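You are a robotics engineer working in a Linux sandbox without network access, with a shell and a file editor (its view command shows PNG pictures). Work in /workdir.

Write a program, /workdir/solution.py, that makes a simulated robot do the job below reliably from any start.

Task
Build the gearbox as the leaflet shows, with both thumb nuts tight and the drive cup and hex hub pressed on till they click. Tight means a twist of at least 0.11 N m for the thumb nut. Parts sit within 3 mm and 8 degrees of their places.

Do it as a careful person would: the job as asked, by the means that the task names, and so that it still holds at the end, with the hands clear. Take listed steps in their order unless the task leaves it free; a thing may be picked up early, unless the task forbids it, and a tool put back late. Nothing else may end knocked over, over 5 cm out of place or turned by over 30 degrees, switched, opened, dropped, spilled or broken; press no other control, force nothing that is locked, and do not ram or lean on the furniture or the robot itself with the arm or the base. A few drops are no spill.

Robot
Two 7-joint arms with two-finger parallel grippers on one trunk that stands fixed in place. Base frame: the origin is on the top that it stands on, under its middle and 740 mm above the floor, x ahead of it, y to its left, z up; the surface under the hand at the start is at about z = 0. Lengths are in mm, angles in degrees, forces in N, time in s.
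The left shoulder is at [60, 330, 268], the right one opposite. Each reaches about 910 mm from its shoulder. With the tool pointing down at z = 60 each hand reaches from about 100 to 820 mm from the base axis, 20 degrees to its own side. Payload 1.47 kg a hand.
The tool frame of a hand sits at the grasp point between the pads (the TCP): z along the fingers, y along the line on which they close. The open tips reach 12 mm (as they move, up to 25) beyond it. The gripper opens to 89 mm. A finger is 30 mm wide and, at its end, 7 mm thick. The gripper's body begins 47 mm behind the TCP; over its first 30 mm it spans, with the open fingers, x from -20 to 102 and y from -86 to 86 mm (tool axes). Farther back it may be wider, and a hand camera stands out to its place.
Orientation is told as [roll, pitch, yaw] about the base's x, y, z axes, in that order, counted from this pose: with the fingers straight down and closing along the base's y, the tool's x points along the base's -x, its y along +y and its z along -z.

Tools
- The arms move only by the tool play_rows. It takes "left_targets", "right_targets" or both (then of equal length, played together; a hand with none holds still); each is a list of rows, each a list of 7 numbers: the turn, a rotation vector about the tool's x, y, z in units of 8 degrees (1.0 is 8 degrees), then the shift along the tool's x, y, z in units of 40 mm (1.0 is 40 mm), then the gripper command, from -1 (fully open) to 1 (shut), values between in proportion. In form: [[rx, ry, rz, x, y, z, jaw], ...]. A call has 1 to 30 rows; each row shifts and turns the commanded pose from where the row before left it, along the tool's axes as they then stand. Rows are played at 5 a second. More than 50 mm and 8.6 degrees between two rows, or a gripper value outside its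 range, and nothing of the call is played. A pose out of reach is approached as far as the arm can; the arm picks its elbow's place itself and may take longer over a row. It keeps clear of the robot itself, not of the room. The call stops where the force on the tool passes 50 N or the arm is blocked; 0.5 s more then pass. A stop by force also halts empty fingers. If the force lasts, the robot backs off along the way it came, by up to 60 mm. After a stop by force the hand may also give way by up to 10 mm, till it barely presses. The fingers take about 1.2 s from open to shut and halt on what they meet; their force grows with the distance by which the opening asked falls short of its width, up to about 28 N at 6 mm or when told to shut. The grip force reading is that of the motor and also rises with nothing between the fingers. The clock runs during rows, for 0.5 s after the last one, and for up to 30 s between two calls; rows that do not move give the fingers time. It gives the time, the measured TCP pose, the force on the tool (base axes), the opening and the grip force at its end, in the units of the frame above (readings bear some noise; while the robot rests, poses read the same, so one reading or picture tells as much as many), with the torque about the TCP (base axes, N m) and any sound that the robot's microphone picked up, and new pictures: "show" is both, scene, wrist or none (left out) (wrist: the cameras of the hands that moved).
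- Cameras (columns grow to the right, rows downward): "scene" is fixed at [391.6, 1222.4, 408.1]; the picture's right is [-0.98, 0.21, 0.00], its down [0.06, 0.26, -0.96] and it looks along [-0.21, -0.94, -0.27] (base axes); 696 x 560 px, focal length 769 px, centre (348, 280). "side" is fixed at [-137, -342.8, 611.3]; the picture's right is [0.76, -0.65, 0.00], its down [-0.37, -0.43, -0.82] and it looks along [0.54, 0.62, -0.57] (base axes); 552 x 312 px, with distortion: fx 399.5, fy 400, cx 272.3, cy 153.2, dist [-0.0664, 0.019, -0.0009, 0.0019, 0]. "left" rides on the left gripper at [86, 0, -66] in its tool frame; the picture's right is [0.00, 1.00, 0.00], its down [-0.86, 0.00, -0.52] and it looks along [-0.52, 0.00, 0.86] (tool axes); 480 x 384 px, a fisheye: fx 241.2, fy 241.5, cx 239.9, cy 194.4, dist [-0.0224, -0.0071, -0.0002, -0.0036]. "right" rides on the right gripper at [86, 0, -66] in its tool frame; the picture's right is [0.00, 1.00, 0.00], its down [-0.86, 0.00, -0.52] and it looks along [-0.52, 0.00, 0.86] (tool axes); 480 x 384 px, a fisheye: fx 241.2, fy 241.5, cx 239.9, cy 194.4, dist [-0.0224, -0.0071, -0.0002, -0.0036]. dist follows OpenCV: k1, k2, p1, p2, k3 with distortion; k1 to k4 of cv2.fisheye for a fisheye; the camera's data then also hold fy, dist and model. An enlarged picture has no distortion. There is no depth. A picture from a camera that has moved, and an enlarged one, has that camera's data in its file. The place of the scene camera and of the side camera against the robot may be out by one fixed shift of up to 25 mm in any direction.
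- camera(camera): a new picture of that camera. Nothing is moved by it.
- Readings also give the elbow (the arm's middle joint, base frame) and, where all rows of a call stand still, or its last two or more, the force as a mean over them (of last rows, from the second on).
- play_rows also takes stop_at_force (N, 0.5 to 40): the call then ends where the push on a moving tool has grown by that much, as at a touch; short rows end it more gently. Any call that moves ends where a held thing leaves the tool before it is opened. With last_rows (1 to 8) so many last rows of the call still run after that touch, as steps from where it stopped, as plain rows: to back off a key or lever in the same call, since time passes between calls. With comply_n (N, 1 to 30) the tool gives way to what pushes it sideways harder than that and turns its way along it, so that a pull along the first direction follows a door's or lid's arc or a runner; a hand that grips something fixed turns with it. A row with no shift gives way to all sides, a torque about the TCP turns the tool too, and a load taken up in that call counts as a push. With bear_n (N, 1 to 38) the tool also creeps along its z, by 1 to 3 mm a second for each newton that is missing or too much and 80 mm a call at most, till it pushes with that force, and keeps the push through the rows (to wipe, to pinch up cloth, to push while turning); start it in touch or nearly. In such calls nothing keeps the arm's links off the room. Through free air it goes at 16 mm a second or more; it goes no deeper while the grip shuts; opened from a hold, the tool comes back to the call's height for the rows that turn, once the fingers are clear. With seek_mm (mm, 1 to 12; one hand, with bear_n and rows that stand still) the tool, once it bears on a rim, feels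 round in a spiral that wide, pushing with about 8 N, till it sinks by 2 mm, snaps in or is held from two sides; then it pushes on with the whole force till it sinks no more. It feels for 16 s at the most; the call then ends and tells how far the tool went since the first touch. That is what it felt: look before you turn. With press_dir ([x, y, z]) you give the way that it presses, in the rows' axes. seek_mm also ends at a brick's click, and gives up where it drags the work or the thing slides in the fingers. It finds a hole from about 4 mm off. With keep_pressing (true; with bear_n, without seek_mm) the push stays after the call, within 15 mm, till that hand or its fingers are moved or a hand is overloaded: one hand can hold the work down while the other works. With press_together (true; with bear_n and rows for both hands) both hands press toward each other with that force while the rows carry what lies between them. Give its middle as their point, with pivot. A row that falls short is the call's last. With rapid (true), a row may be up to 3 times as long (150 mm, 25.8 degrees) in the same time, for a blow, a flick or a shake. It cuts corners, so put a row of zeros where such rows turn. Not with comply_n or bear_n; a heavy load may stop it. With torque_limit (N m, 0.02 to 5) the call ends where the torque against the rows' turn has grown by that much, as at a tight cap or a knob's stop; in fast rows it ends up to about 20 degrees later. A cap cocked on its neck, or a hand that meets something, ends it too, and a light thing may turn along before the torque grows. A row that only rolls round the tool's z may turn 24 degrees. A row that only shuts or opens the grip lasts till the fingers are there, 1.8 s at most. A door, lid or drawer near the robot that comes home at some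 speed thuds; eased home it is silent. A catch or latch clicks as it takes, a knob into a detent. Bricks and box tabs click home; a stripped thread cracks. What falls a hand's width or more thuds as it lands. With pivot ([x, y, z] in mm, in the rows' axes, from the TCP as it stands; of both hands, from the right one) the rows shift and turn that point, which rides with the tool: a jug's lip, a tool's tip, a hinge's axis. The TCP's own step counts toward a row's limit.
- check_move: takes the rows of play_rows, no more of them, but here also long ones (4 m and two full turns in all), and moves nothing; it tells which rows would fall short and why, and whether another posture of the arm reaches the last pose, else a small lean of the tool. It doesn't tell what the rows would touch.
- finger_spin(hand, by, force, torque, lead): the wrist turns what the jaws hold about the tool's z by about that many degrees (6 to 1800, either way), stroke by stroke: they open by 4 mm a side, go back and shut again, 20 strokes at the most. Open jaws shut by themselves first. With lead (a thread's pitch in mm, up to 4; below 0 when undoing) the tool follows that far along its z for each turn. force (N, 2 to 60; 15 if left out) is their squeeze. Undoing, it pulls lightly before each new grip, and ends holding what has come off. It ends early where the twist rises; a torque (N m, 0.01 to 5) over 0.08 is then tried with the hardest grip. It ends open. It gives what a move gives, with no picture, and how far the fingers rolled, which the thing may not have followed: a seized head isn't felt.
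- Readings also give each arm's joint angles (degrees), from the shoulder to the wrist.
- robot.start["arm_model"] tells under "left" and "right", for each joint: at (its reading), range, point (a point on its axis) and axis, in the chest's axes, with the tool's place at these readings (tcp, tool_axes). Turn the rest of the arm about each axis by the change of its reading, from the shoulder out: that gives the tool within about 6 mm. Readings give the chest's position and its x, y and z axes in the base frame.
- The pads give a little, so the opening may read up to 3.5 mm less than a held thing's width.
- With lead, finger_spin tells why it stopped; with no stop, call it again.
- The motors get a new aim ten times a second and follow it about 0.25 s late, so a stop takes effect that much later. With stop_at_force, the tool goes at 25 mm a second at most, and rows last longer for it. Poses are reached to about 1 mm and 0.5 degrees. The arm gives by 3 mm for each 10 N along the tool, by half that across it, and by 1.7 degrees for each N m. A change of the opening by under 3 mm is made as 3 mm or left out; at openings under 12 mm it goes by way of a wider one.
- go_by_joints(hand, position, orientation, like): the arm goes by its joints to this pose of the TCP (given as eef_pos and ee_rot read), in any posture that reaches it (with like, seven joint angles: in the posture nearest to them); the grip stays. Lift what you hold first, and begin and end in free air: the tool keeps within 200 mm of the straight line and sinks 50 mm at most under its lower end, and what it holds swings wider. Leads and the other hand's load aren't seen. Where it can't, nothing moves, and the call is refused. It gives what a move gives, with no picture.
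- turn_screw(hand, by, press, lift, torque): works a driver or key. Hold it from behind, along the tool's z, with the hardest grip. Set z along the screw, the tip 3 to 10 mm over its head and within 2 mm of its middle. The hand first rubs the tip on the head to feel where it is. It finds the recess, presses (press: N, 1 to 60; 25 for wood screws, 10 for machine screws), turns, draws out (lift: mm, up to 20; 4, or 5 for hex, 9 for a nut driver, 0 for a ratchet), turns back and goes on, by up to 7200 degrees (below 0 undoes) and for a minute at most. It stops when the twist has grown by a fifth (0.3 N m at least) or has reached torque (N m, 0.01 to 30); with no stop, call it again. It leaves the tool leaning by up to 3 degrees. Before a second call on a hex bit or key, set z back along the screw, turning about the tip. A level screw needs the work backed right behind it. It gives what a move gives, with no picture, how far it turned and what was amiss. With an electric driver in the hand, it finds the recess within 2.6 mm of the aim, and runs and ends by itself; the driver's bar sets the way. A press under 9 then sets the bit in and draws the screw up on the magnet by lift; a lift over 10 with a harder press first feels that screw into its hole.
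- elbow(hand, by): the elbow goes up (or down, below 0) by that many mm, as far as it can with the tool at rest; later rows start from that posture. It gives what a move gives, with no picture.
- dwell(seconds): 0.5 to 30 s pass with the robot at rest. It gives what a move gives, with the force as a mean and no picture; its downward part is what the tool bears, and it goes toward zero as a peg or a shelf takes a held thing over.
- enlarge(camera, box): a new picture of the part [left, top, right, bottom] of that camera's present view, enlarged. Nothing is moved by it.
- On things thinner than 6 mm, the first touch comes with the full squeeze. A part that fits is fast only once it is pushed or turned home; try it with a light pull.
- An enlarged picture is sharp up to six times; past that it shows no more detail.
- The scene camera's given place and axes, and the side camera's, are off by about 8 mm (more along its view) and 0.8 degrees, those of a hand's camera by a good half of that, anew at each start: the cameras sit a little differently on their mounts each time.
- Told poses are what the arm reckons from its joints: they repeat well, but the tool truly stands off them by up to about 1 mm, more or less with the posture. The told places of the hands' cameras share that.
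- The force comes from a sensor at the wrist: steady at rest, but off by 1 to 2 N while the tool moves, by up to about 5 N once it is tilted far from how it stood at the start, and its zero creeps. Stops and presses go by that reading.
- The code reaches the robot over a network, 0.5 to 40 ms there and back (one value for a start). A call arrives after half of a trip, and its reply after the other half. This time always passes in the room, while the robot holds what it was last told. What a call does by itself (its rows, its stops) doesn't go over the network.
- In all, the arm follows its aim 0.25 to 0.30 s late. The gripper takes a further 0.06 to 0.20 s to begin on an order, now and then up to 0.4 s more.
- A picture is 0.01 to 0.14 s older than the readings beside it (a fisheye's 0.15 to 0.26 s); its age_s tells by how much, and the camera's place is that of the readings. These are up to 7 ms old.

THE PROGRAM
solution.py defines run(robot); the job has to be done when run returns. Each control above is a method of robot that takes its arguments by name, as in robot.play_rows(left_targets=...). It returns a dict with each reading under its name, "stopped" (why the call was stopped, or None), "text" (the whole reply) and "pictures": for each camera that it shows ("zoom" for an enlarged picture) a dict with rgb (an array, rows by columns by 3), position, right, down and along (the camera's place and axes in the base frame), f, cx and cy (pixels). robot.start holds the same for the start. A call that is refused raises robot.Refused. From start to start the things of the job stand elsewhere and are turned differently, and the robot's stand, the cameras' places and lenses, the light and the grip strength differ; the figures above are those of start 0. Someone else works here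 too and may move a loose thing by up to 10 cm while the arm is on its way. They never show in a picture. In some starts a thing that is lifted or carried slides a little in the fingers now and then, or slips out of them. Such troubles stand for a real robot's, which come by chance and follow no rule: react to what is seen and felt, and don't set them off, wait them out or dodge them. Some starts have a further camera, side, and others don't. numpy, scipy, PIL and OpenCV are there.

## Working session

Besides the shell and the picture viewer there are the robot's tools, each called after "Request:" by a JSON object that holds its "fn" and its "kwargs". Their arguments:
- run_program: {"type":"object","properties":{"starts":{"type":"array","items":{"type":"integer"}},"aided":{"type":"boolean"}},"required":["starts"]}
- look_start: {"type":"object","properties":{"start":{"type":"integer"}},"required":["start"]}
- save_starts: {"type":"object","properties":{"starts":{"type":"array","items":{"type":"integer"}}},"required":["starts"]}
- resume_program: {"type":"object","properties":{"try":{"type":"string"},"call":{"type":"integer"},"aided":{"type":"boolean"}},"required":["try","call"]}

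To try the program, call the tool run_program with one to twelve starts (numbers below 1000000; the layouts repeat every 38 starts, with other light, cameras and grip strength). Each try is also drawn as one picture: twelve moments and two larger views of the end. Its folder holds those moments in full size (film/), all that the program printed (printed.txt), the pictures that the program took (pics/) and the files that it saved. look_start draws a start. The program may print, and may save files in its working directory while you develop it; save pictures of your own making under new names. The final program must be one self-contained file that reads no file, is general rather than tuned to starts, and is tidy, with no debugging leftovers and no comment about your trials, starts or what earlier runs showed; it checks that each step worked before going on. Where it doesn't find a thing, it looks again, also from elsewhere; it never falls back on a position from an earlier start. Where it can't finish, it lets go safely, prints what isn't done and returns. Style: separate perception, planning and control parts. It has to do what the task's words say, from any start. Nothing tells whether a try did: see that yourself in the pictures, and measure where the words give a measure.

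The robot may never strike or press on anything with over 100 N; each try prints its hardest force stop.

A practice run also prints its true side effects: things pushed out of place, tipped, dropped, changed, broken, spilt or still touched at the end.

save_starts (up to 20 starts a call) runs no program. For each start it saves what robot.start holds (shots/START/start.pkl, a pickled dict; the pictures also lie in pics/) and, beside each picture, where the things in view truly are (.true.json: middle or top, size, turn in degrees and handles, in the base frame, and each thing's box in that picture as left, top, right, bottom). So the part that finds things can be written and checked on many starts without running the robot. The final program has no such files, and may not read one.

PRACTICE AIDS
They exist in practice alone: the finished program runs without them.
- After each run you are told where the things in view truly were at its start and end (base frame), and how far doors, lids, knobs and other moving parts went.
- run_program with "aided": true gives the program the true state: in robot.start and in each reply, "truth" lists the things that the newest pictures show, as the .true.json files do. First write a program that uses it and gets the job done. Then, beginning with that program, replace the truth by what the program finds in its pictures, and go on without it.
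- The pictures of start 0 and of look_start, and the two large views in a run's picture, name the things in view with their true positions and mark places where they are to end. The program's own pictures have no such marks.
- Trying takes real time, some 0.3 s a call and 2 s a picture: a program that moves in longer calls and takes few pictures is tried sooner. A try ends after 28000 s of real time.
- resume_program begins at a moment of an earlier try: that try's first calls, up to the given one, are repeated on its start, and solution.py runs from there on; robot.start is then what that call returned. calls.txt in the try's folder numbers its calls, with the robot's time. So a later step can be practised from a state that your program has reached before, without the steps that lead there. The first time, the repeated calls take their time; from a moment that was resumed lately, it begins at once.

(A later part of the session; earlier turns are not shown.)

```bash
cd /workdir && cat src/40_plan.py
```

```text
# ======================================================================================
# Planning: holds, postures and routes
# ======================================================================================

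LIFT = 75.0
MOST_TILT = 61.0
DROPS = (0.0, 5.0, 11.0)
NUT_GRIP_HEIGHT, NUT_OPENING = 56.0, 22.0
SPINS = np.array([turn("z", angle) for angle in range(0, 360, 15)])


@dataclass(frozen=True, eq=False)
class Hold:
    """How a part lies in the hand: the tool's pose in the part's frame, and the width gripped."""
    tool: np.ndarray
    width: float
    cost: float = 0.0


@dataclass(eq=False)
class Posture:
    tool: np.ndarray
    joints: np.ndarray


@dataclass(eq=False)
class Stop:
    """Where a hand works on a part, with the posture above from which it comes down."""
    hand: str
    at: Posture
    above: Posture
    opening: float
    cost: float


@dataclass(eq=False)
class Transfer:
    thing: Thing
    hold: Hold
    take: Stop
    cost: float


@dataclass(eq=False)
class Tightening:
    """One hand holds the gearbox; the other rolls through an arc, starting at its stop."""
    holder: Stop
    width: float
    spinner: Stop
    arc: float
    cost: float


def other_hand(hand):
    return HANDS[hand == HANDS[0]]


def pad_pose(width, tilt, corner, yaw=0.0):
    """The tool's pose when a point near the end of its pads lies at the origin."""
    return leaning(yaw, tilt) @ shift(-corner, 0, 4 - tip_reach(width))


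@cache
def holds_of(kind):
    """The ways to grip a part firmly, without a finger or the hand's body running into it."""
    holds = []
    tilts, sides = (range(-165, 181, 15), (0,)) if kind.round else (range(-45, 46, 15), (0, 180))
    for section, tilt, corner, side in itertools.product(kind.sections, tilts, (0, -12, 12), sides):
        axis = upright_line((section.x, 0), section.foot, section.top, 0.25)[:, :3]
        balls = hand_balls(section.width)
        for rank, height in enumerate(section.heights):
            tool = shift(section.x, 0, height) @ pad_pose(section.width, tilt, corner, side)
            x, _, z = apply(inverse(tool), axis).T
            within = tip_reach(section.width) - z
            touch = 0.25 * np.sum((np.abs(x) <= PAD_HALF_WIDTH) & (within >= 0) & (within <= PAD_LENGTH))
            if touch >= 3.5 and (kind.plain.gap(balls.at(tool).centres) - balls.radii).min() > -0.7:
                on_edge = corner != 0 and abs(wrap(tilt, 180)) < 30
                holds.append(Hold(tool, section.width, section.cost + 0.25 * rank + on_edge + 2 / touch))
    return holds


def turns_of(kind, where):
    """The poses that a part at this pose cannot be told from, as far as gripping it goes."""
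    if not kind.round:
        return where[None]
    axis = where[:3, 2]
    if abs(axis[2]) > 0.98:
        level = np.diag([1.0, np.sign(axis[2]), np.sign(axis[2])])
        return pose(where[:3, 3], turn_onto(level[2], axis) @ level) @ SPINS
    across = unit(np.cross(UP, axis))
    return pose(where[:3, 3], np.column_stack([np.cross(across, axis), across, axis])) @ SPINS[[0, 12]]


def leans_of(tools):
    return np.degrees(np.arccos(np.clip(-tools[:, 2, 2], -1, 1)))


def leeway(balls, obstacles):
    """For each placing of the balls: how many margins they keep from the top and each obstacle."""
    gaps = [balls.centres[..., 2]]
    for obstacle in obstacles:
        gaps.append(obstacle.gap(balls.centres, balls.radii + 12 * balls.margins))
    return np.array([((gap - balls.radii) / balls.margins).min(axis=-1) for gap in gaps])


def crowding(leeways):
    """The cost of coming this near to things; infinite where a margin is not kept."""
    return np.where(leeways.min(axis=0) >= 1, np.sum(1 / np.clip(leeways, 1, 12) - 1 / 12, axis=0), np.inf)


def effort(joints, goal):
    return float(np.abs((goal - joints) * (1, 1, 1, 1, 0.6, 0.6, 0.4)).max()) / 150


def cheapest(options):
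    return min(options, key=lambda option: option.cost, default=None)


class Planner:
    """Finds postures and routes that keep the arms clear of the bench's things and of each other."""

    def __init__(self, arms, bench):
        self.arms, self.bench = arms, bench
        self.shunned = {hand: [] for hand in HANDS}
        self.hands = list(HANDS)

    # ---- the room ----

    def fixtures(self):
        return self.bench.furniture() + self.bench.unknown() + [arm.kinematics.stand for arm in self.arms.values()]

    def obstacles(self, hand, without=None):
        """What is in this hand's way once the other is parked."""
        other = other_hand(hand)
        parked = self.parking(other)
        return (self.fixtures() + self.bench.loose(without)
                + [self.arms[other].kinematics.body(parked.joints, parked.tool, OPEN)])

    def arm_leeway(self, hand, joints, balls, obstacles):
        """The leeway of the forearm, and that of the hand's balls from their own upper arm."""
        kinematics = self.arms[hand].kinematics
        upper, fore = kinematics.links(joints)
        apart = np.linalg.norm(balls.centres[:, :, None] - upper.centres[:, None], axis=3)
        own = (apart - upper.radii - balls.radii[:, None]).min(axis=(1, 2)) / 5
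        return np.vstack([leeway(fore, [each for each in obstacles if each is not kinematics.stand]), own])

    def postures(self, hand, tools, balls, obstacles, seeds=None):
        """The joint angles for these tool poses, and their costs."""
        kinematics = self.arms[hand].kinematics
        joints, solved = kinematics.solve(tools, seeds)
        placed = balls.at(tools)
        cost = (crowding(leeway(placed, obstacles)) + crowding(self.arm_leeway(hand, joints, placed, obstacles))
                + 8 / np.maximum(kinematics.slack(joints), 1) + np.maximum(25 - np.abs(joints[:, 5]), 0) / 10
                + np.maximum(np.abs(joints[:, 0]) - 65, 0) / 10)
        for tool in self.shunned[hand]:
            cost += 3.0 * (np.abs(tools - tool)[:, :3] < (0.4, 0.4, 0.4, 25)).all(axis=(1, 2))
        return joints, np.where(solved, cost, np.inf)

    def shun(self, hand, posture):
        """Makes later plans avoid a posture at which something went wrong."""
        self.shunned[hand].append(posture.tool)

    def parking(self, hand):
        """A posture high up and to the arm's own side, where it is out of the other's way."""
        shoulder = self.arms[hand].kinematics.shoulder
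        tools = np.array([shift(*shoulder[:2], 350) @ turn("z", bearing * np.sign(shoulder[1])) @ shift(330) @ leaning(180)
                          for bearing in (60, 40, 20, 0, -15)])
        joints, cost = self.postures(hand, tools, hand_balls(OPEN), self.fixtures())
        best = np.argmax(np.r_[np.isfinite(cost[:-1]), True])
        return Posture(tools[best], joints[best])

    # ---- looking ----

    def overview(self, hand):
        """A posture from which the camera sees the bench in front of its arm, up to the leaflets."""
        kinematics = self.arms[hand].kinematics
        side = np.sign(kinematics.shoulder[1])
        kit = self.bench.heart(self.bench.base)[1] * side if self.bench.base else 290
        tool = shift(400, side * np.clip(kit, 60, 290), 370) @ leaning(180)
        return Posture(tool, kinematics.solve(tool[None])[0][0])

    def base_distance(self, hand):
        return distance(self.bench.base.pose[:2, 3], self.arms[hand].kinematics.shoulder[:2])

    def search_targets(self, near):
        """Points at which to look for a missing part, each with the distance to look from."""
        low, high = self.bench.span or (-300, 300)
        ys = np.linspace(low + 40, high - 40, int(max(high - low, 0) / 260) + 2)
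        grid = [np.array([x, y, 0.0]) for x in (140, 400) for y in ys]
        if near is None:
            return [(point, reach) for reach in (400, 330, 440) for point in grid]
        grid.sort(key=lambda point: distance(point, near))
        return [(near * (1, 1, 0), reach) for reach in (290, 230, 400)] + [(point, reach) for reach in (400, 330) for point in grid]

    def lookout(self, hands, target, reach, earlier=()):
        """A hand and a posture from which its camera sees the target, unlike the earlier eyes."""
        options = []
        for hand in hands:
            arm, obstacles = self.arms[hand], self.obstacles(hand)
            yaws, leans = np.array(list(itertools.product(range(0, 360, 20), (0, -20, 18)))).T
            back = pose(-apply(arm.mount, (0, 0, reach)))
            tools = np.array([pose(target) @ leaning(yaw, lean) @ back for yaw, lean in zip(yaws, leans)])
            joints, costs = self.postures(hand, tools, arm.balls(), obstacles)
            screens = self.bench.furniture() + [each.kinematics.stand for each in self.arms.values()] + obstacles[-1:]
            for k in np.flatnonzero(np.isfinite(costs)):
                eye = (tools[k] @ arm.mount)[:3, 3]
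                novelty = min([angle_between(eye - target, other - target) for other in earlier] + [50])
                cost = costs[k] + abs(leans[k]) / 30 + effort(arm.joints, joints[k]) - novelty / 10
                if not in_the_way(screens, eye, target[None])[0]:
                    options.append((cost, hand, Posture(tools[k], joints[k])))
        for _, hand, posture in sorted(options, key=lambda option: option[0])[:6]:
            if self.route(hand, posture, self.obstacles(hand)):
                return hand, posture
        return None, None

    def beside(self, stop, offset):
        """A posture to one side of the one above a stop, from which the camera sees past the load."""
        tools = np.array([stop.above.tool @ shift(0, side) for side in (offset, -offset)])
        joints, cost = self.postures(stop.hand, tools, self.arms[stop.hand].balls(), self.obstacles(stop.hand),
                                     [stop.above.joints] * 2)
        best = cost.argmin()
        return Posture(tools[best], joints[best]) if np.isfinite(cost[best]) else stop.above

    # ---- taking and leaving parts ----

    def stops(self, hand, tools, width, opening, obstacles):
        """Those of these tool poses that the hand can come straight down to."""
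        balls = hand_balls(opening, width)
        tools = tools[leans_of(tools) <= MOST_TILT]
        for lift in (0, 7, 16, 30, 50):
            if len(tools):
                tools = tools[leeway(balls.at(shift(z=lift) @ tools), obstacles).min(axis=0) >= 1]
        if not len(tools):
            return []
        raised = shift(z=LIFT) @ tools
        joints, cost = self.postures(hand, tools, balls, obstacles)
        above, cost_above = self.postures(hand, raised, balls, obstacles, joints)
        cost += 0.3 * cost_above + (leans_of(tools) / 45) ** 2
        return [Stop(hand, Posture(tools[k], joints[k]), Posture(raised[k], above[k]), opening, cost[k])
                for k in np.flatnonzero(np.isfinite(cost) & (np.abs(above - joints).max(axis=1) < 40))]

    def takes(self, hand, thing, hold):
        tools, obstacles = turns_of(thing.kind, thing.pose) @ hold.tool, self.obstacles(hand)
        return (self.stops(hand, tools, hold.width, hold.width + 12, obstacles)
                or [replace(stop, cost=stop.cost + 0.5)
                    for stop in self.stops(hand, tools, hold.width, hold.width + 7, obstacles)])

    def leaves(self, hand, hold, goals, without=None):
        return self.stops(hand, goals @ hold.tool, hold.width, max(hold.width + 7, 16), self.obstacles(hand, without))

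    def nearest(self, stops):
        """The best of these stops, counting the way there."""
        return min(stops, default=None, key=lambda stop: stop.cost + effort(self.arms[stop.hand].joints, stop.above.joints))

    def transfer(self, thing, goals):
        """The best way to take a thing such that the same hand can leave it at one of these poses."""
        starts = turns_of(thing.kind, thing.pose)
        ranked = []
        for hold in holds_of(self.bench.model(thing.kind)):
            leans = np.array([leans_of(poses @ hold.tool).min() for poses in (starts, goals)])
            if leans.max() <= MOST_TILT:
                ranked.append((hold.cost + np.sum((leans / 45) ** 2), hold))
        options, enough = [], np.inf
        for least, hold in sorted(ranked, key=lambda entry: entry[0]):
            if least > enough:
                break
            for hand in self.hands:
                takes = self.takes(hand, thing, hold)
                leaves = self.leaves(hand, hold, goals, thing) if takes else []
                for take in takes if leaves else ():
                    onward = min(leave.cost + effort(take.above.joints, leave.above.joints) for leave in leaves)
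                    cost = hold.cost + take.cost + effort(self.arms[hand].joints, take.above.joints) + onward
                    options.append(Transfer(thing, hold, take, cost))
                    enough = min(enough, max(least + 0.2, cost - 3.0))
        return cheapest(options)

    def way_to(self, goals, things):
        """How to take one of these things toward these poses, in one go or by way of a rest."""
        base = self.bench.base.pose[:3, 3]
        things = sorted(things, key=lambda thing: distance(thing.pose[:3, 3], base))
        for thing in things:
            if transfer := self.transfer(thing, goals):
                return transfer
        for thing in things:
            model = self.bench.model(thing.kind)
            for tilt in sorted(rest for rest in model.rests if rest < tilt_of(thing.pose) + 30):
                for drop in DROPS:
                    if transfer := self.transfer(thing, shift(z=drop) @ self.rests(model, tilt, thing)):
                        return transfer
        raise Failed(f"neither hand can get at the {things[0].kind.name}")

    def way_down(self, hand, load, goals=None):
        """Where to leave a load: at one of these poses, else at a free spot and as upright as may be."""
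        if goals is not None and (stop := self.nearest(self.leaves(hand, load.hold, goals))):
            return stop
        for tilt, drop in itertools.product(sorted(load.model.rests), DROPS):
            if stop := self.nearest(self.leaves(hand, load.hold, shift(z=drop) @ self.rests(load.model, tilt))):
                return stop
        return None

    def pressing(self, seat):
        """The stop at which shut fingertips stand on a cap that is pressed home."""
        top = self.bench.base.pose @ seat.pose(CAP_PRESSED + seat.kind.shape.hull[:, 2].max())
        tools = pose(top[:3, 3]) @ SPINS @ leaning(0) @ shift(z=-tip_reach(0))
        stop = self.nearest([stop for hand in HANDS
                             for stop in self.stops(hand, tools, 0, 0, self.obstacles(hand, self.bench.base))])
        if not stop:
            raise Failed(f"neither hand can press on the {seat.name}")
        return stop

    def seat_goals(self, seat):
        return turns_of(seat.kind, self.bench.base.pose @ seat.pose(seat.enough + 1))

    def free_spots(self, without=None):
        """Points of the bench that both hands reach, and how much room there is round each."""
        spots = np.array([(x, y, 0.0) for x in range(160, 480, 20) for y in range(-300, 301, 20)])
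        away = np.array([np.linalg.norm((spots - arm.kinematics.shoulder)[:, :2], axis=1) for arm in self.arms.values()])
        spots = spots[(away.min(axis=0) > 250) & (away.max(axis=0) < 660)]
        room = np.min([each.gap(spots + 5 * UP, np.inf) for each in self.fixtures() + self.bench.loose(without)], axis=0)
        return spots, room

    def rests(self, kind, tilt, without=None):
        """Poses at a few roomy spots in which a part can be set down at this tilt."""
        spots, room = self.free_spots(without)
        worth = np.minimum(room, kind.shape.size + 70) - np.abs(spots[:, 1]) / 10
        worth[room < kind.shape.size + 8] = -np.inf
        goals = []
        for _ in range(3):
            spot = spots[worth.argmax()]
            if np.isfinite(worth.max()):
                yaws = range(0, 360, 30) if tilt % 180 or not kind.round else (0,)
                goals += [turns_of(kind, kind.resting(tilt, yaw, spot)) for yaw in yaws]
            worth[np.linalg.norm(spots - spot, axis=1) < 70] = -np.inf
        return np.vstack(goals + [np.empty((0, 4, 4))])

    # ---- the thumb nuts ----

    def tightening(self, seat, base, built):
        """How to hold the gearbox at this pose by its other end, and turn the nut of this seat."""
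        far = next(other for other in NUTS if other is not seat)
        height, width = (NUT_SEATED + 9, 17.3) if far in built else (NUT_SEATED + 6, 4.9)
        grips = np.array([base @ far.pose(height) @ spin @ pad_pose(width, tilt, -12)
                          for spin in SPINS for tilt in (-60, -50, -35)])
        shut = Stack([(BASE.shape, np.zeros(3), True)]
                     + [(other.kind.plain, other.pose()[:3, 3], True) for other in GEARS + [LID]])
        room = self.fixtures() + self.bench.loose(self.bench.base)
        options = []
        for spinner in HANDS:
            circle = self.circle(spinner, pose((base @ seat.pose(NUT_GRIP_HEIGHT))[:3, 3]), room)
            if circle:
                holders = self.stops(other_hand(spinner), grips, width, width + 14, room + [Obstacle(shut, base)])
                for holder in sorted(holders, key=lambda stop: stop.cost)[:24]:
                    options += self.free_arc(circle, holder, width)
        return cheapest(options)

    def circle(self, hand, centre, obstacles):
        """The stops round a nut, in the order of tightening, over the range of the last joint."""
        tools = np.array([centre @ pad_pose(NUT_OPENING, 0, 0, yaw) for yaw in range(0, 360, 12)])
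        stops = self.stops(hand, tools, NUT_OPENING, NUT_OPENING, obstacles)
        return sorted(stops, key=lambda stop: stop.at.joints[6] * self.arms[hand].kinematics.sense)

    def free_arc(self, circle, holder, width):
        """The longest run of stops in the circle that keeps clear of the holding arm, if any will do."""
        hand = circle[0].hand
        other = [self.arms[holder.hand].kinematics.body(holder.at.joints, holder.at.tool, holder.opening)]
        free = np.ones(len(circle), bool)
        for postures in zip(*((stop.at, stop.above) for stop in circle)):
            balls = hand_balls(NUT_OPENING).at(np.array([posture.tool for posture in postures]))
            joints = np.array([posture.joints for posture in postures])
            free &= np.vstack([leeway(balls, other), self.arm_leeway(hand, joints, balls, other)]).min(axis=0) >= 1
        rolls = np.array([stop.at.joints[6] for stop in circle])[free]
        runs = np.split(np.flatnonzero(free), np.flatnonzero(np.abs(np.diff(rolls)) > 13) + 1)
        run = max(runs, key=len)
        run = run[max(0, len(run) - 23) // 2:][:23]
        if len(run) < 10:
            return []
        first = circle[run[0]]
        return [Tightening(holder, width, first, 12.0 * (len(run) - 1), holder.cost + first.cost + 60 / len(run))]

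    def can_tighten(self, base):
        return all(self.tightening(seat, base, NUTS[:k]) for k, seat in enumerate(NUTS))

    def better_places(self):
        """A few free poses for the base at which both hands can work on both nuts."""
        spots, _ = self.free_spots()
        poses = np.array([pose(spot) @ spin for spot in spots for spin in SPINS[:12:2]])
        inner = Balls(np.array([(x, 0, 5.0) for x, _ in LOBES]), np.array(LOBES)[:, 1], None).at(poses)
        room = np.min([(each.gap(inner.centres, 90) - inner.radii).min(axis=1)
                       for each in self.fixtures() + self.bench.loose(self.bench.base)], axis=0)
        worth = np.minimum(room, 35) - np.abs(poses[:, 1, 3]) / 8 - np.abs(poses[:, 0, 3] - 300) / 10
        roomy = (poses[k] for k in np.argsort(-worth)[:60] if room[k] > 12)
        places = list(itertools.islice(filter(self.can_tighten, roomy), 3))
        if not places:
            raise Failed("there is no free place for the base that both hands reach")
        return np.array(places + [place @ SPINS[12] for place in places])

    # ---- routes ----

    def route(self, hand, goal, obstacles=None):
        """Postures through which the arm can swing to the goal with what it holds, if there are any."""
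        arm = self.arms[hand]
        start = Posture(arm.tool, arm.joints)
        obstacles = obstacles or self.fixtures() + self.bench.loose() + [self.arms[other_hand(hand)].body()]
        ends = self.route_leeway(hand, np.array([start.joints, goal.joints]), obstacles).min(axis=1)
        ends = np.where(ends > 1, 0.7 * ends, 1.3 * np.minimum(ends, 0) - 1)

        @cache
        def room(a, b):
            least = self.route_leeway(hand, between(a.joints, b.joints), obstacles).min(axis=1)
            return least[least < ends].min(initial=np.inf)

        first, last = self.raised(hand, start), self.raised(hand, goal)
        middles = self.waypoints(hand, start.joints, goal.joints)
        routes = ([[]] + [[via] for via in first + last] + [list(vias) for vias in zip(first, last)]
                  + [[via] for via in middles] + [[a, via, b] for a, b in zip(first, last) for via in middles])
        for wanted, tried in ((3, routes[:10]), (1, routes)):
            for vias in tried:
                if all(room(a, b) >= wanted for a, b in itertools.pairwise([start, *vias, goal])):
                    return [via for via in vias if via is not start and via is not goal] + [goal]
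        return None

    def route_leeway(self, hand, joints, obstacles):
        arm = self.arms[hand]
        balls = arm.balls().at(arm.kinematics.forward(joints)[0])
        balls = Balls(balls.centres, balls.radii, np.maximum(balls.margins, 3))
        return np.vstack([leeway(balls, obstacles), self.arm_leeway(hand, joints, balls, obstacles)])

    def raised(self, hand, posture):
        """Postures higher up than this one, the higher ones also nearer to the middle of the reach."""
        kinematics = self.arms[hand].kinematics
        outward = (posture.tool[:3, 3] - kinematics.shoulder) * (1, 1, 0)
        back = unit(outward) * np.clip(400 - np.linalg.norm(outward), -80, 80)
        tools = np.array([pose(share * back + lift * UP) @ posture.tool for share, lift in ((0, 50), (0.5, 110), (1, 200))])
        joints, solved = kinematics.solve(tools, [posture.joints] * len(tools))
        return [Posture(tools[k], joints[k]) if solved[k] else posture for k in range(len(tools))]

    def waypoints(self, hand, start, goal):
        """Upright postures over the bench through which to go round things."""
        kinematics = self.arms[hand].kinematics
        tools = np.array([shift(*kinematics.shoulder[:2], height) @ turn("z", bearing) @ shift(radius) @ leaning(180)
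                          for radius, height in ((400, 200), (330, 330))
                          for bearing in ((start[0] + goal[0]) / 2 * kinematics.sense, 0)])
        upright, _ = kinematics.solve(tools)
        joints = np.vstack([np.c_[upright[:, :6], np.full(len(upright), roll)] for roll in (goal[6], start[6], 0)])
        return [Posture(*each) for each in zip(kinematics.forward(joints)[0], joints)]


def between(start, goal):
    """Joint angles at close steps from one posture to another."""
    steps = np.abs((goal - start) / (1.5, 1.5, 1.5, 1.5, 3, 3, 6)).max()
    return np.linspace(start, goal, int(steps) + 2)
```

```bash
cd /workdir && cat src/50_arm.py src/60_job.py
```

```text
# ======================================================================================
# Control: the moves of one arm
# ======================================================================================

STILL = np.zeros(6)


@dataclass(eq=False)
class Load:
    """The part in a hand."""
    kind: Kind
    model: Kind
    hold: Hold


class Arm:
    """One arm with its last readings. Its aim is the pose that it was last told to take."""

    def __init__(self, robot, hand):
        self.robot, self.hand = robot, hand
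        self.kinematics = Kinematics(robot.start["arm_model"][hand], np.array(robot.start["chest position"]))
        self.load, self.working, self.snaps = None, False, 0
        self.read(robot.start)
        self.aim, self.opening = self.tool, self.width
        self.lens = View(robot.camera(camera=hand)["pictures"][hand])
        self.mount = inverse(self.tool) @ self.lens.told

    def read(self, reply):
        self.tool = tool_pose(reply[f"{self.hand}_eef_pos"], reply[f"{self.hand}_ee_rot"])
        self.joints = np.array(reply[f"{self.hand}_joint angles"], float)
        self.width = reply[f"{self.hand}_grip_width"]
        self.twist = reply[f"{self.hand}_ft_torque"][2]
        self.snaps += bool(re.search(r"heard:.*(snap|click)", reply["text"]))

    # ---- its shape ----

    @property
    def eye(self):
        return (self.tool @ self.mount)[:3, 3]

    def balls(self):
        """The hand with its load, in the tool's frame."""
        balls = hand_balls(round(self.width))
        if not self.load:
            return balls
        hull = self.load.model.plain.hull
        points = apply(inverse(self.load.hold.tool), hull[::len(hull) // 90 + 1])
        return balls + Balls(points, np.ones(len(points)), np.full(len(points), 2.0))

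    def body(self):
        return self.kinematics.body(self.joints, self.tool, self.width)

    def shapes(self):
        """The fingers and the load, as shapes with their poses."""
        load = [(self.load.model.plain, self.tool @ inverse(self.load.hold.tool))] if self.load else []
        return fingers(self.tool, self.width) + load

    # ---- calls ----

    def call(self, control, **arguments):
        """Makes one call, and tells whether the force or twist asked for ended it."""
        try:
            reply = control(**arguments)
        except self.robot.Refused as refusal:
            raise Failed(f"a move of the {self.hand} arm was refused: {refusal}") from None
        self.read(reply)
        stopped = reply["stopped"] or ""
        if stopped:
            self.aim = self.tool
        if self.load and ("left the tool" in stopped or not self.grips(self.load.hold.width)):
            name, self.load, self.aim = self.load.kind.name, None, self.tool
            raise Lost(f"the {name} left the fingers", self.tool[:3, 3] * (1, 1, 0))
        if stopped and "asked" not in stopped:
            raise Failed(stopped)
        return bool(stopped)

    def play(self, steps, **options):
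        """Plays steps, each a shift and a rotation vector; tells whether a touch ended them."""
        jaw = float(np.clip(1 - 2 * self.opening / OPEN, -1, 1))
        for first in range(0, len(steps), 30):
            some = steps[first:first + 30]
            rows = [[*(step[3:] / 8).tolist(), *(step[:3] / 40).tolist(), jaw] for step in some]
            if self.call(self.robot.play_rows, **{f"{self.hand}_targets": rows}, **options):
                return True
            self.aim = reduce(np.matmul, map(nudge, some), self.aim)
        return False

    def rest(self):
        self.call(self.robot.dwell, seconds=0.5)

    def grips(self, width):
        return width - 4.5 < self.width < width + 2.5

    def set_fingers(self, opening):
        """Opens the fingers to this width; at 0 they shut on what is between them."""
        if abs(opening - self.opening) > 1:
            self.opening = opening
            self.play([STILL])

    # ---- moves ----

    def move(self, *tools, step=40.0, settle=False, **options):
        """Goes straight from each of these poses to the next; tells whether a touch ended it."""
        steps = [each for start, goal in itertools.pairwise((self.aim, *tools)) for each in steps_to(start, goal, step)]
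        touched = self.play(steps + [STILL] * 2 * settle, **options)
        if not touched and not is_near(self.tool, self.aim, 5, 3):
            self.aim = self.tool
            raise Failed(f"the {self.hand} arm fell short")
        return touched

    def follow(self, route):
        """Goes through these postures, and comes to rest at the last."""
        for posture in route:
            if is_near(self.tool, posture.tool, 100, 20) and np.abs(posture.joints - self.joints).max() < 25:
                self.move(posture.tool, step=25)
            else:
                self.swing(posture)
        self.rest()

    def swing(self, posture):
        legs = int(np.abs(posture.joints - self.joints)[:4].max() / 80) + 1
        joints = np.linspace(self.joints, posture.joints, legs + 1)[1:]
        for like, tool in zip(joints, [*self.kinematics.forward(joints)[0][:-1], posture.tool]):
            self.call(self.robot.go_by_joints, hand=self.hand, position=tool[:3, 3].tolist(),
                      orientation=orientation_of(tool).tolist(), like=like.tolist())
            self.aim = tool

    def rise(self, height):
        self.move(shift(z=height) @ self.aim, step=20, settle=True)

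    def roll(self, angle, step, lead=0.0, **options):
        """Turns the tool about its own axis, following a thread of this lead."""
        count = int(abs(angle) / step) + 1
        return self.play([np.array([0, 0, lead / 360, 0, 0, 1]) * angle / count] * count, **options)

    def bear(self, force):
        """Pushes along the tool with this force for a moment."""
        self.play([STILL] * 8, bear_n=force)

    def let_up(self):
        """Rises out of a push, after which the aim may lie deeper than the tool got."""
        self.play([np.array([0, 0, -12.0, 0, 0, 0])] * 5 + [STILL] * 2)
        self.aim = self.tool


def steps_to(start, goal, step):
    """Equal steps along the straight way between two poses."""
    motion = six_of(inverse(start) @ goal)
    count = int(max(np.linalg.norm(motion[:3]) / step, np.linalg.norm(motion[3:]) / 7)) + 1
    poses = [nudge(motion * k / count) for k in range(count + 1)]
    return [six_of(inverse(a) @ b) for a, b in itertools.pairwise(poses)]


def is_near(a, b, length, angle):
    apart = six_of(inverse(a) @ b)
    return np.linalg.norm(apart[:3]) < length and np.linalg.norm(apart[3:]) < angle


# ======================================================================================
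# The job
# ======================================================================================

class Job:
    """Builds the gearbox step by step, and checks each step before it goes on."""

    def __init__(self, robot):
        self.bench = Bench()
        self.arms = {hand: Arm(robot, hand) for hand in HANDS}
        self.eyes = Eyes(robot, self.arms, self.bench)
        self.planner = Planner(self.arms, self.bench)
        self.lost_near = None
        self.steps = [("find the kit", self.survey), ("bring the base within both hands' reach", self.place_base)]
        for seat in SEATS:
            self.steps.append((f"fit the {seat.name}", partial(self.install, seat)))
            if seat in NUTS:
                self.steps.append((f"tighten the {seat.name}", partial(self.tighten, seat)))
            if seat in CAPS:
                self.steps.append((f"press the {seat.name} home", partial(self.press, seat)))

    def run(self):
        while self.steps and self.attempt(*self.steps[0]):
            del self.steps[0]
        self.attempt("take the hands away", self.withdraw)
        print("Not done: " + "; ".join(name for name, _ in self.steps) if self.steps else "The gearbox is built.")

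    def attempt(self, name, step):
        """Tries a step till it has worked. A part that was moved or slipped counts less against it."""
        patience = 12
        while patience > 0:
            try:
                self.free_hands()
                if step():
                    return True
                patience -= 1
            except Failed as failure:
                print(f"{name}: {failure}")
                self.lost_near = getattr(failure, "near", None)
                patience -= 1 if isinstance(failure, Lost) else 3
        return False

    # ---- getting about ----

    def go(self, hand, posture, alone=True):
        if alone:
            self.park(other_hand(hand))
        if not is_near(self.arms[hand].tool, posture.tool, 1.5, 1):
            route = self.planner.route(hand, posture)
            if not route:
                self.planner.shun(hand, posture)
                raise Failed(f"there is no free route for the {hand} arm")
            self.arms[hand].follow(route)

    def park(self, hand):
        self.go(hand, self.planner.parking(hand), alone=False)

    def free_hands(self):
        """Lets go of whatever a step that went wrong has left in the hands, and lifts them."""
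        for arm in sorted(self.arms.values(), key=lambda arm: -arm.tool[2, 3]):
            if arm.load:
                self.set_down(arm)
            elif arm.working:
                arm.set_fingers(max(arm.opening, min(arm.width + 7, OPEN), 16))
                arm.working = False
                arm.rise(LIFT)

    def withdraw(self):
        for hand in HANDS:
            self.park(hand)
        return True

    # ---- finding things ----

    def survey(self):
        for arm in sorted(self.arms.values(), key=lambda arm: abs(arm.tool[1, 3])):
            if not self.bench.base:
                arm.rise(max(0, 370 - arm.tool[2, 3]))
                self.go(arm.hand, self.planner.overview(arm.hand), alone=False)
        for hand in HANDS:
            if not self.bench.base:
                self.eyes.find_leaflets(hand)
        for hand in HANDS:
            self.eyes.search(hand, [BASE])
        self.find(BASE)
        for hand in sorted(HANDS, key=lambda hand: -self.planner.base_distance(hand)):
            if self.planner.base_distance(hand) < 620:
                self.calibrate(hand)
        if not self.eyes.corrections:
            raise Failed("neither camera gets near the base")
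        for hand in sorted(self.eyes.corrections, key=self.planner.base_distance):
            if any(map(self.bench.missing, KINDS)):
                self.go(hand, self.planner.overview(hand))
                self.eyes.find_leaflets(hand)
                self.eyes.search(hand, KINDS)
        self.bench.note_span()
        self.look_round(KINDS, 6)
        return True

    def calibrate(self, hand):
        """Works out how the hand's camera sits on its mount, from three views of the base."""
        sightings, eyes = [], []
        for reach in (270, 185, 225, 250, 205):
            _, posture = self.planner.lookout([hand], self.bench.heart(self.bench.base), reach, eyes)
            if posture and len(sightings) < 3:
                self.go(hand, posture)
                eyes.append(self.arms[hand].eye)
                sightings += filter(None, [self.eyes.sight_base(hand)])
        if len(sightings) >= 2:
            self.eyes.calibrate(hand, sightings)
            self.planner.hands = list(self.eyes.corrections)
        elif len(eyes) >= 3:
            self.bench.things.remove(self.bench.base)
            raise Failed("the base is not where it was seen")

    def find(self, kind):
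        """Makes sure that the place of a part of this kind is known."""
        self.look_round([kind], 14)
        if not self.bench.all(kind):
            raise Failed(f"the {kind.name} is nowhere to be seen")

    def look_round(self, kinds, most):
        """Looks for what is missing of these kinds from one place after another."""
        hands = [arm.hand for arm in self.arms.values() if arm.load] or self.planner.hands
        eyes = []
        for count, (target, reach) in enumerate(self.planner.search_targets(self.lost_near)[:most]):
            if not any(map(self.bench.missing, kinds)):
                break
            hand, posture = self.planner.lookout(hands, target, reach, eyes)
            if posture:
                self.go(hand, posture)
                eyes.append(self.arms[hand].eye)
                self.eyes.search(hand, kinds, askew=count > 0 and len(kinds) == 1)
                if self.bench.span:
                    self.bench.note_span()

    # ---- carrying parts ----

    def take(self, kind, choose):
        """Takes a part of this kind in the way that choose picks, after a close look; gives the arm."""
        self.find(kind)
        transfer = choose(self.bench.all(kind))
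        for _ in range(4):
            arm, thing = self.arms[transfer.take.hand], transfer.thing
            arm.set_fingers(transfer.take.opening)
            self.go(arm.hand, transfer.take.above)
            self.eyes.check(arm.hand, thing)
            transfer = choose([thing])
            if transfer.take.hand == arm.hand and is_near(arm.tool, transfer.take.above.tool, 25, 20):
                break
        else:
            raise Failed(f"the {kind.name} looks different each time")
        self.close_on(transfer.take, transfer.hold.width, f"the {kind.name}")
        hold = replace(transfer.hold, tool=transfer.hold.tool @ inverse(transfer.take.at.tool) @ arm.tool)
        arm.load, arm.working = Load(kind, self.bench.model(kind), hold), False
        self.bench.things.remove(thing)
        arm.rise(LIFT)
        return arm

    def close_on(self, stop, width, what):
        """Comes down to a stop and shuts the fingers on something of this width."""
        arm = self.arms[stop.hand]
        arm.set_fingers(stop.opening)
        arm.working = True
        arm.move(stop.above.tool, stop.at.tool, step=5, stop_at_force=5)
        if not is_near(arm.tool, stop.at.tool, 2.5, 2):
            self.planner.shun(stop.hand, stop.at)
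            raise Failed(f"the fingers met something on the way to {what}")
        arm.set_fingers(0)
        if not arm.grips(width):
            self.planner.shun(stop.hand, stop.at)
            raise Failed(f"the fingers shut to {arm.width} mm on {what}")

    def check_load(self, arm):
        """Measures how the part lies in the fingers."""
        seen = self.eyes.check_load(arm.hand)
        if seen is None:
            raise Failed(f"the {arm.load.kind.name} does not show in the fingers")
        arm.load.hold = replace(arm.load.hold, tool=inverse(seen) @ arm.tool)

    def let_go(self, arm, opening):
        arm.load, arm.working = None, True
        arm.set_fingers(opening)
        arm.rise(LIFT)
        arm.working = False

    def set_down(self, arm, goals=None):
        """Sets the part in the hand down at one of these poses, or at a free spot."""
        load = arm.load
        stop = self.planner.way_down(arm.hand, load, goals)
        if not stop:
            raise Failed(f"there is no room to set the {load.kind.name} down")
        self.go(arm.hand, stop.above)
        arm.move(stop.above.tool, shift(z=8) @ stop.at.tool, step=5, stop_at_force=4)
        arm.move(shift(z=-2) @ stop.at.tool, step=2, stop_at_force=3)
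        self.bench.things.append(Thing(load.kind, arm.tool @ inverse(load.hold.tool)))
        self.let_go(arm, stop.opening)

    def place_base(self):
        """Moves the base if the hands cannot both work on the thumb nuts where it stands."""
        self.find(BASE)
        if not self.planner.can_tighten(self.bench.base.pose):
            places = self.planner.better_places()
            arm = self.take(BASE, partial(self.planner.way_to, places))
            self.set_down(arm, places)
            self.eyes.check(arm.hand, self.bench.base)
            for hand in (arm.hand, other_hand(arm.hand)):
                self.calibrate(hand)
            return False
        for hand in set(HANDS) - set(self.eyes.corrections):
            self.calibrate(hand)
        return len(self.eyes.corrections) == len(HANDS)

    # ---- fitting parts ----

    def install(self, seat):
        """Brings a part to its seat; where one grip will not do, sets it down on the way."""
        self.find(BASE)
        if seat in self.bench.built:
            return self.inspect(seat)
        self.find(seat.kind)
        if self.bench.adopt(seat):
            return self.inspect(seat)
        arm = self.take(seat.kind, partial(self.planner.way_to, self.planner.seat_goals(seat)))
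        for _ in range(3):
            stop = self.line_up(arm, seat)
            if not stop:
                break
            if self.lower(arm, seat, stop):
                self.bench.build(seat, seat.home)
                self.let_go(arm, stop.opening)
                return self.inspect(seat, arm.hand)
            print(f"the {seat.name} did not go in")
            arm.move(stop.above.tool, step=20, settle=True)
        self.set_down(arm)
        return False

    def line_up(self, arm, seat):
        """Measures the part and its seat from close above; gives the stop, or None if there is none."""
        def plan():
            return self.planner.nearest(self.planner.leaves(arm.hand, arm.load.hold, self.planner.seat_goals(seat)))

        stop = plan()
        for _ in range(4):
            if not stop:
                break
            self.go(arm.hand, self.planner.beside(stop, 70) if seat is LID else stop.above)
            self.check_load(arm)
            try:
                self.eyes.check(arm.hand, self.bench.base)
            except Lost as lost:
                self.lost_near = lost.near
                self.find(BASE)
                stop = plan()
                continue
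            earlier, stop = stop, plan()
            if stop and is_near(earlier.above.tool, stop.above.tool, 20, 16):
                return stop
        return None

    def lower(self, arm, seat, stop):
        """Lowers the part into its seat, and tells whether it went in far enough."""
        def tool_at(height):
            return shift(z=height - seat.enough - 1) @ stop.at.tool

        def is_in():
            return arm.tool[2, 3] < tool_at(seat.enough)[2, 3]

        if not is_near(arm.tool, stop.above.tool, 20, 16):
            arm.move(stop.above.tool, step=20)
        arm.move(stop.above.tool, tool_at(seat.meet + 3), step=5, stop_at_force=seat.force)
        for harder in (1, 1.5, 2):
            arm.move(tool_at(seat.lowest), step=2, stop_at_force=harder * seat.force)
            if is_in():
                return True
        return False

    def inspect(self, seat, hand=None):
        """Looks whether the part stands in its seat, if need be from other sides."""
        eyes = []
        for _ in range(3):
            if not hand:
                place = apply(self.bench.base.pose, seat.pose()[:3, 3])
                hand, posture = self.planner.lookout(HANDS, place, 190, eyes)
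                if not posture:
                    break
                self.go(hand, posture)
            self.eyes.check(hand, self.bench.base)
            height = self.eyes.seated_height(hand, seat)
            if height is not None and height < seat.highest:
                if seat in NUTS + CAPS:
                    self.bench.build(seat, height)
                return True
            eyes.append(self.arms[hand].eye)
            hand = None
        self.bench.build(seat, None)
        raise Lost(f"the {seat.name} does not stand in its place", self.bench.heart(self.bench.base))

    # ---- the thumb nuts ----

    def tighten(self, seat):
        """One hand holds the gearbox by its other end while the other turns the nut down."""
        self.find(BASE)
        if seat not in self.bench.built:
            return self.install(seat) and False
        plan = self.planner.tightening(seat, self.bench.base.pose, self.bench.built)
        if not plan:
            return self.place_base() and False
        holder, spinner = self.arms[plan.holder.hand], self.arms[plan.spinner.hand]
        before = self.bench.base.pose
        holder.set_fingers(plan.holder.opening)
        self.go(holder.hand, plan.holder.above)
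        self.eyes.check(holder.hand, self.bench.base)
        if not is_near(before, self.bench.base.pose, 4, 3):
            return False
        self.close_on(carried(plan.holder, before, self.bench.base.pose), plan.width, "the gearbox")
        spinner.set_fingers(NUT_OPENING)
        self.go(spinner.hand, plan.spinner.above, alone=False)
        self.eyes.check(spinner.hand, self.bench.base)
        start = plan.spinner.at.tool.copy()
        start[:2, 3] = apply(self.bench.base.pose, (seat.x, 0, NUT_GRIP_HEIGHT))[:2]
        stop = replace(plan.spinner, at=Posture(start, plan.spinner.at.joints),
                       above=Posture(shift(z=LIFT) @ start, plan.spinner.above.joints))
        self.run_down(stop, plan.arc)
        self.bench.build(seat, NUT_SEATED)
        self.let_go(spinner, NUT_OPENING)
        self.park(spinner.hand)
        self.let_go(holder, plan.holder.opening)
        return self.inspect(seat, holder.hand) and self.bench.built[seat] < NUT_SEATED + 1.5

    def run_down(self, stop, arc):
        """Turns a nut stroke by stroke, slowly once it bears, till it resists with enough twist."""
        arm = self.arms[stop.hand]
        zero = arm.twist
        self.close_on(stop, NUT.sections[0].width, "the thumb nut")
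        turned, twists = 0.0, []
        while turned < 3600:
            first = arm.joints[6]
            while (left := arc - abs(arm.joints[6] - first)) > 10:
                if twists:
                    arm.roll(10, 4, NUT_PITCH)
                elif not arm.roll(left, 23.9, NUT_PITCH, torque_limit=0.1):
                    break
                arm.rest()
                twists = twists + [arm.twist - zero] if arm.twist - zero > 0.035 else []
                slipping = len(twists) > 5 and max(twists[-4:]) <= max(twists[:-4])
                if twists and (twists[-1] >= 1.35 * NUT_TWIST or slipping and min(twists[-3:]) >= 1.1 * NUT_TWIST):
                    return
                if slipping:
                    raise Failed(f"the fingers slip on the nut at {twists[-1]:.2f} N m")
            stroke = abs(arm.joints[6] - first)
            turned += stroke
            arm.set_fingers(NUT_OPENING)
            arm.aim = arm.tool
            arm.move(shift(z=1) @ stop.at.tool @ turn("z", stroke))
            arm.roll(-stroke, 23.9)
            arm.aim = arm.tool
            arm.move(stop.at.tool)
            arm.set_fingers(0)
            if not arm.grips(NUT.sections[0].width):
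                raise Failed(f"the fingers shut to {arm.width} mm on the thumb nut")
        raise Failed("the nut turns on and on")

    # ---- the drive cup and the hex hub ----

    def press(self, seat):
        """Presses a cap down its shaft with the shut fingertips, till it clicks."""
        self.find(BASE)
        if seat not in self.bench.built:
            return self.install(seat) and False
        stop = self.planner.pressing(seat)
        arm = self.arms[stop.hand]
        arm.set_fingers(0)
        self.go(arm.hand, stop.above)
        self.eyes.check(arm.hand, self.bench.base)
        stop = self.planner.pressing(seat)
        if stop.hand != arm.hand or not is_near(arm.tool, stop.above.tool, 20, 16):
            return False
        snaps, arm.working = arm.snaps, True
        if not arm.move(stop.above.tool, shift(z=15) @ stop.at.tool, step=5, stop_at_force=4):
            arm.move(shift(z=-1) @ stop.at.tool, step=2, stop_at_force=4)
        for force in (15, 25, 35):
            if arm.snaps == snaps:
                arm.bear(force)
        arm.let_up()
        arm.working = False
        arm.set_fingers(40)
        self.inspect(seat, arm.hand)
        return self.bench.built[seat] < CAP_PRESSED + (2.0 if arm.snaps > snaps else 1.0)


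def carried(stop, before, now):
    """The stop, moved along with a thing that has gone from one pose to another."""
    motion = now @ inverse(before)
    return replace(stop, at=Posture(motion @ stop.at.tool, stop.at.joints),
                   above=Posture(motion @ stop.above.tool, stop.above.joints))


def run(robot):
    Job(robot).run()
```

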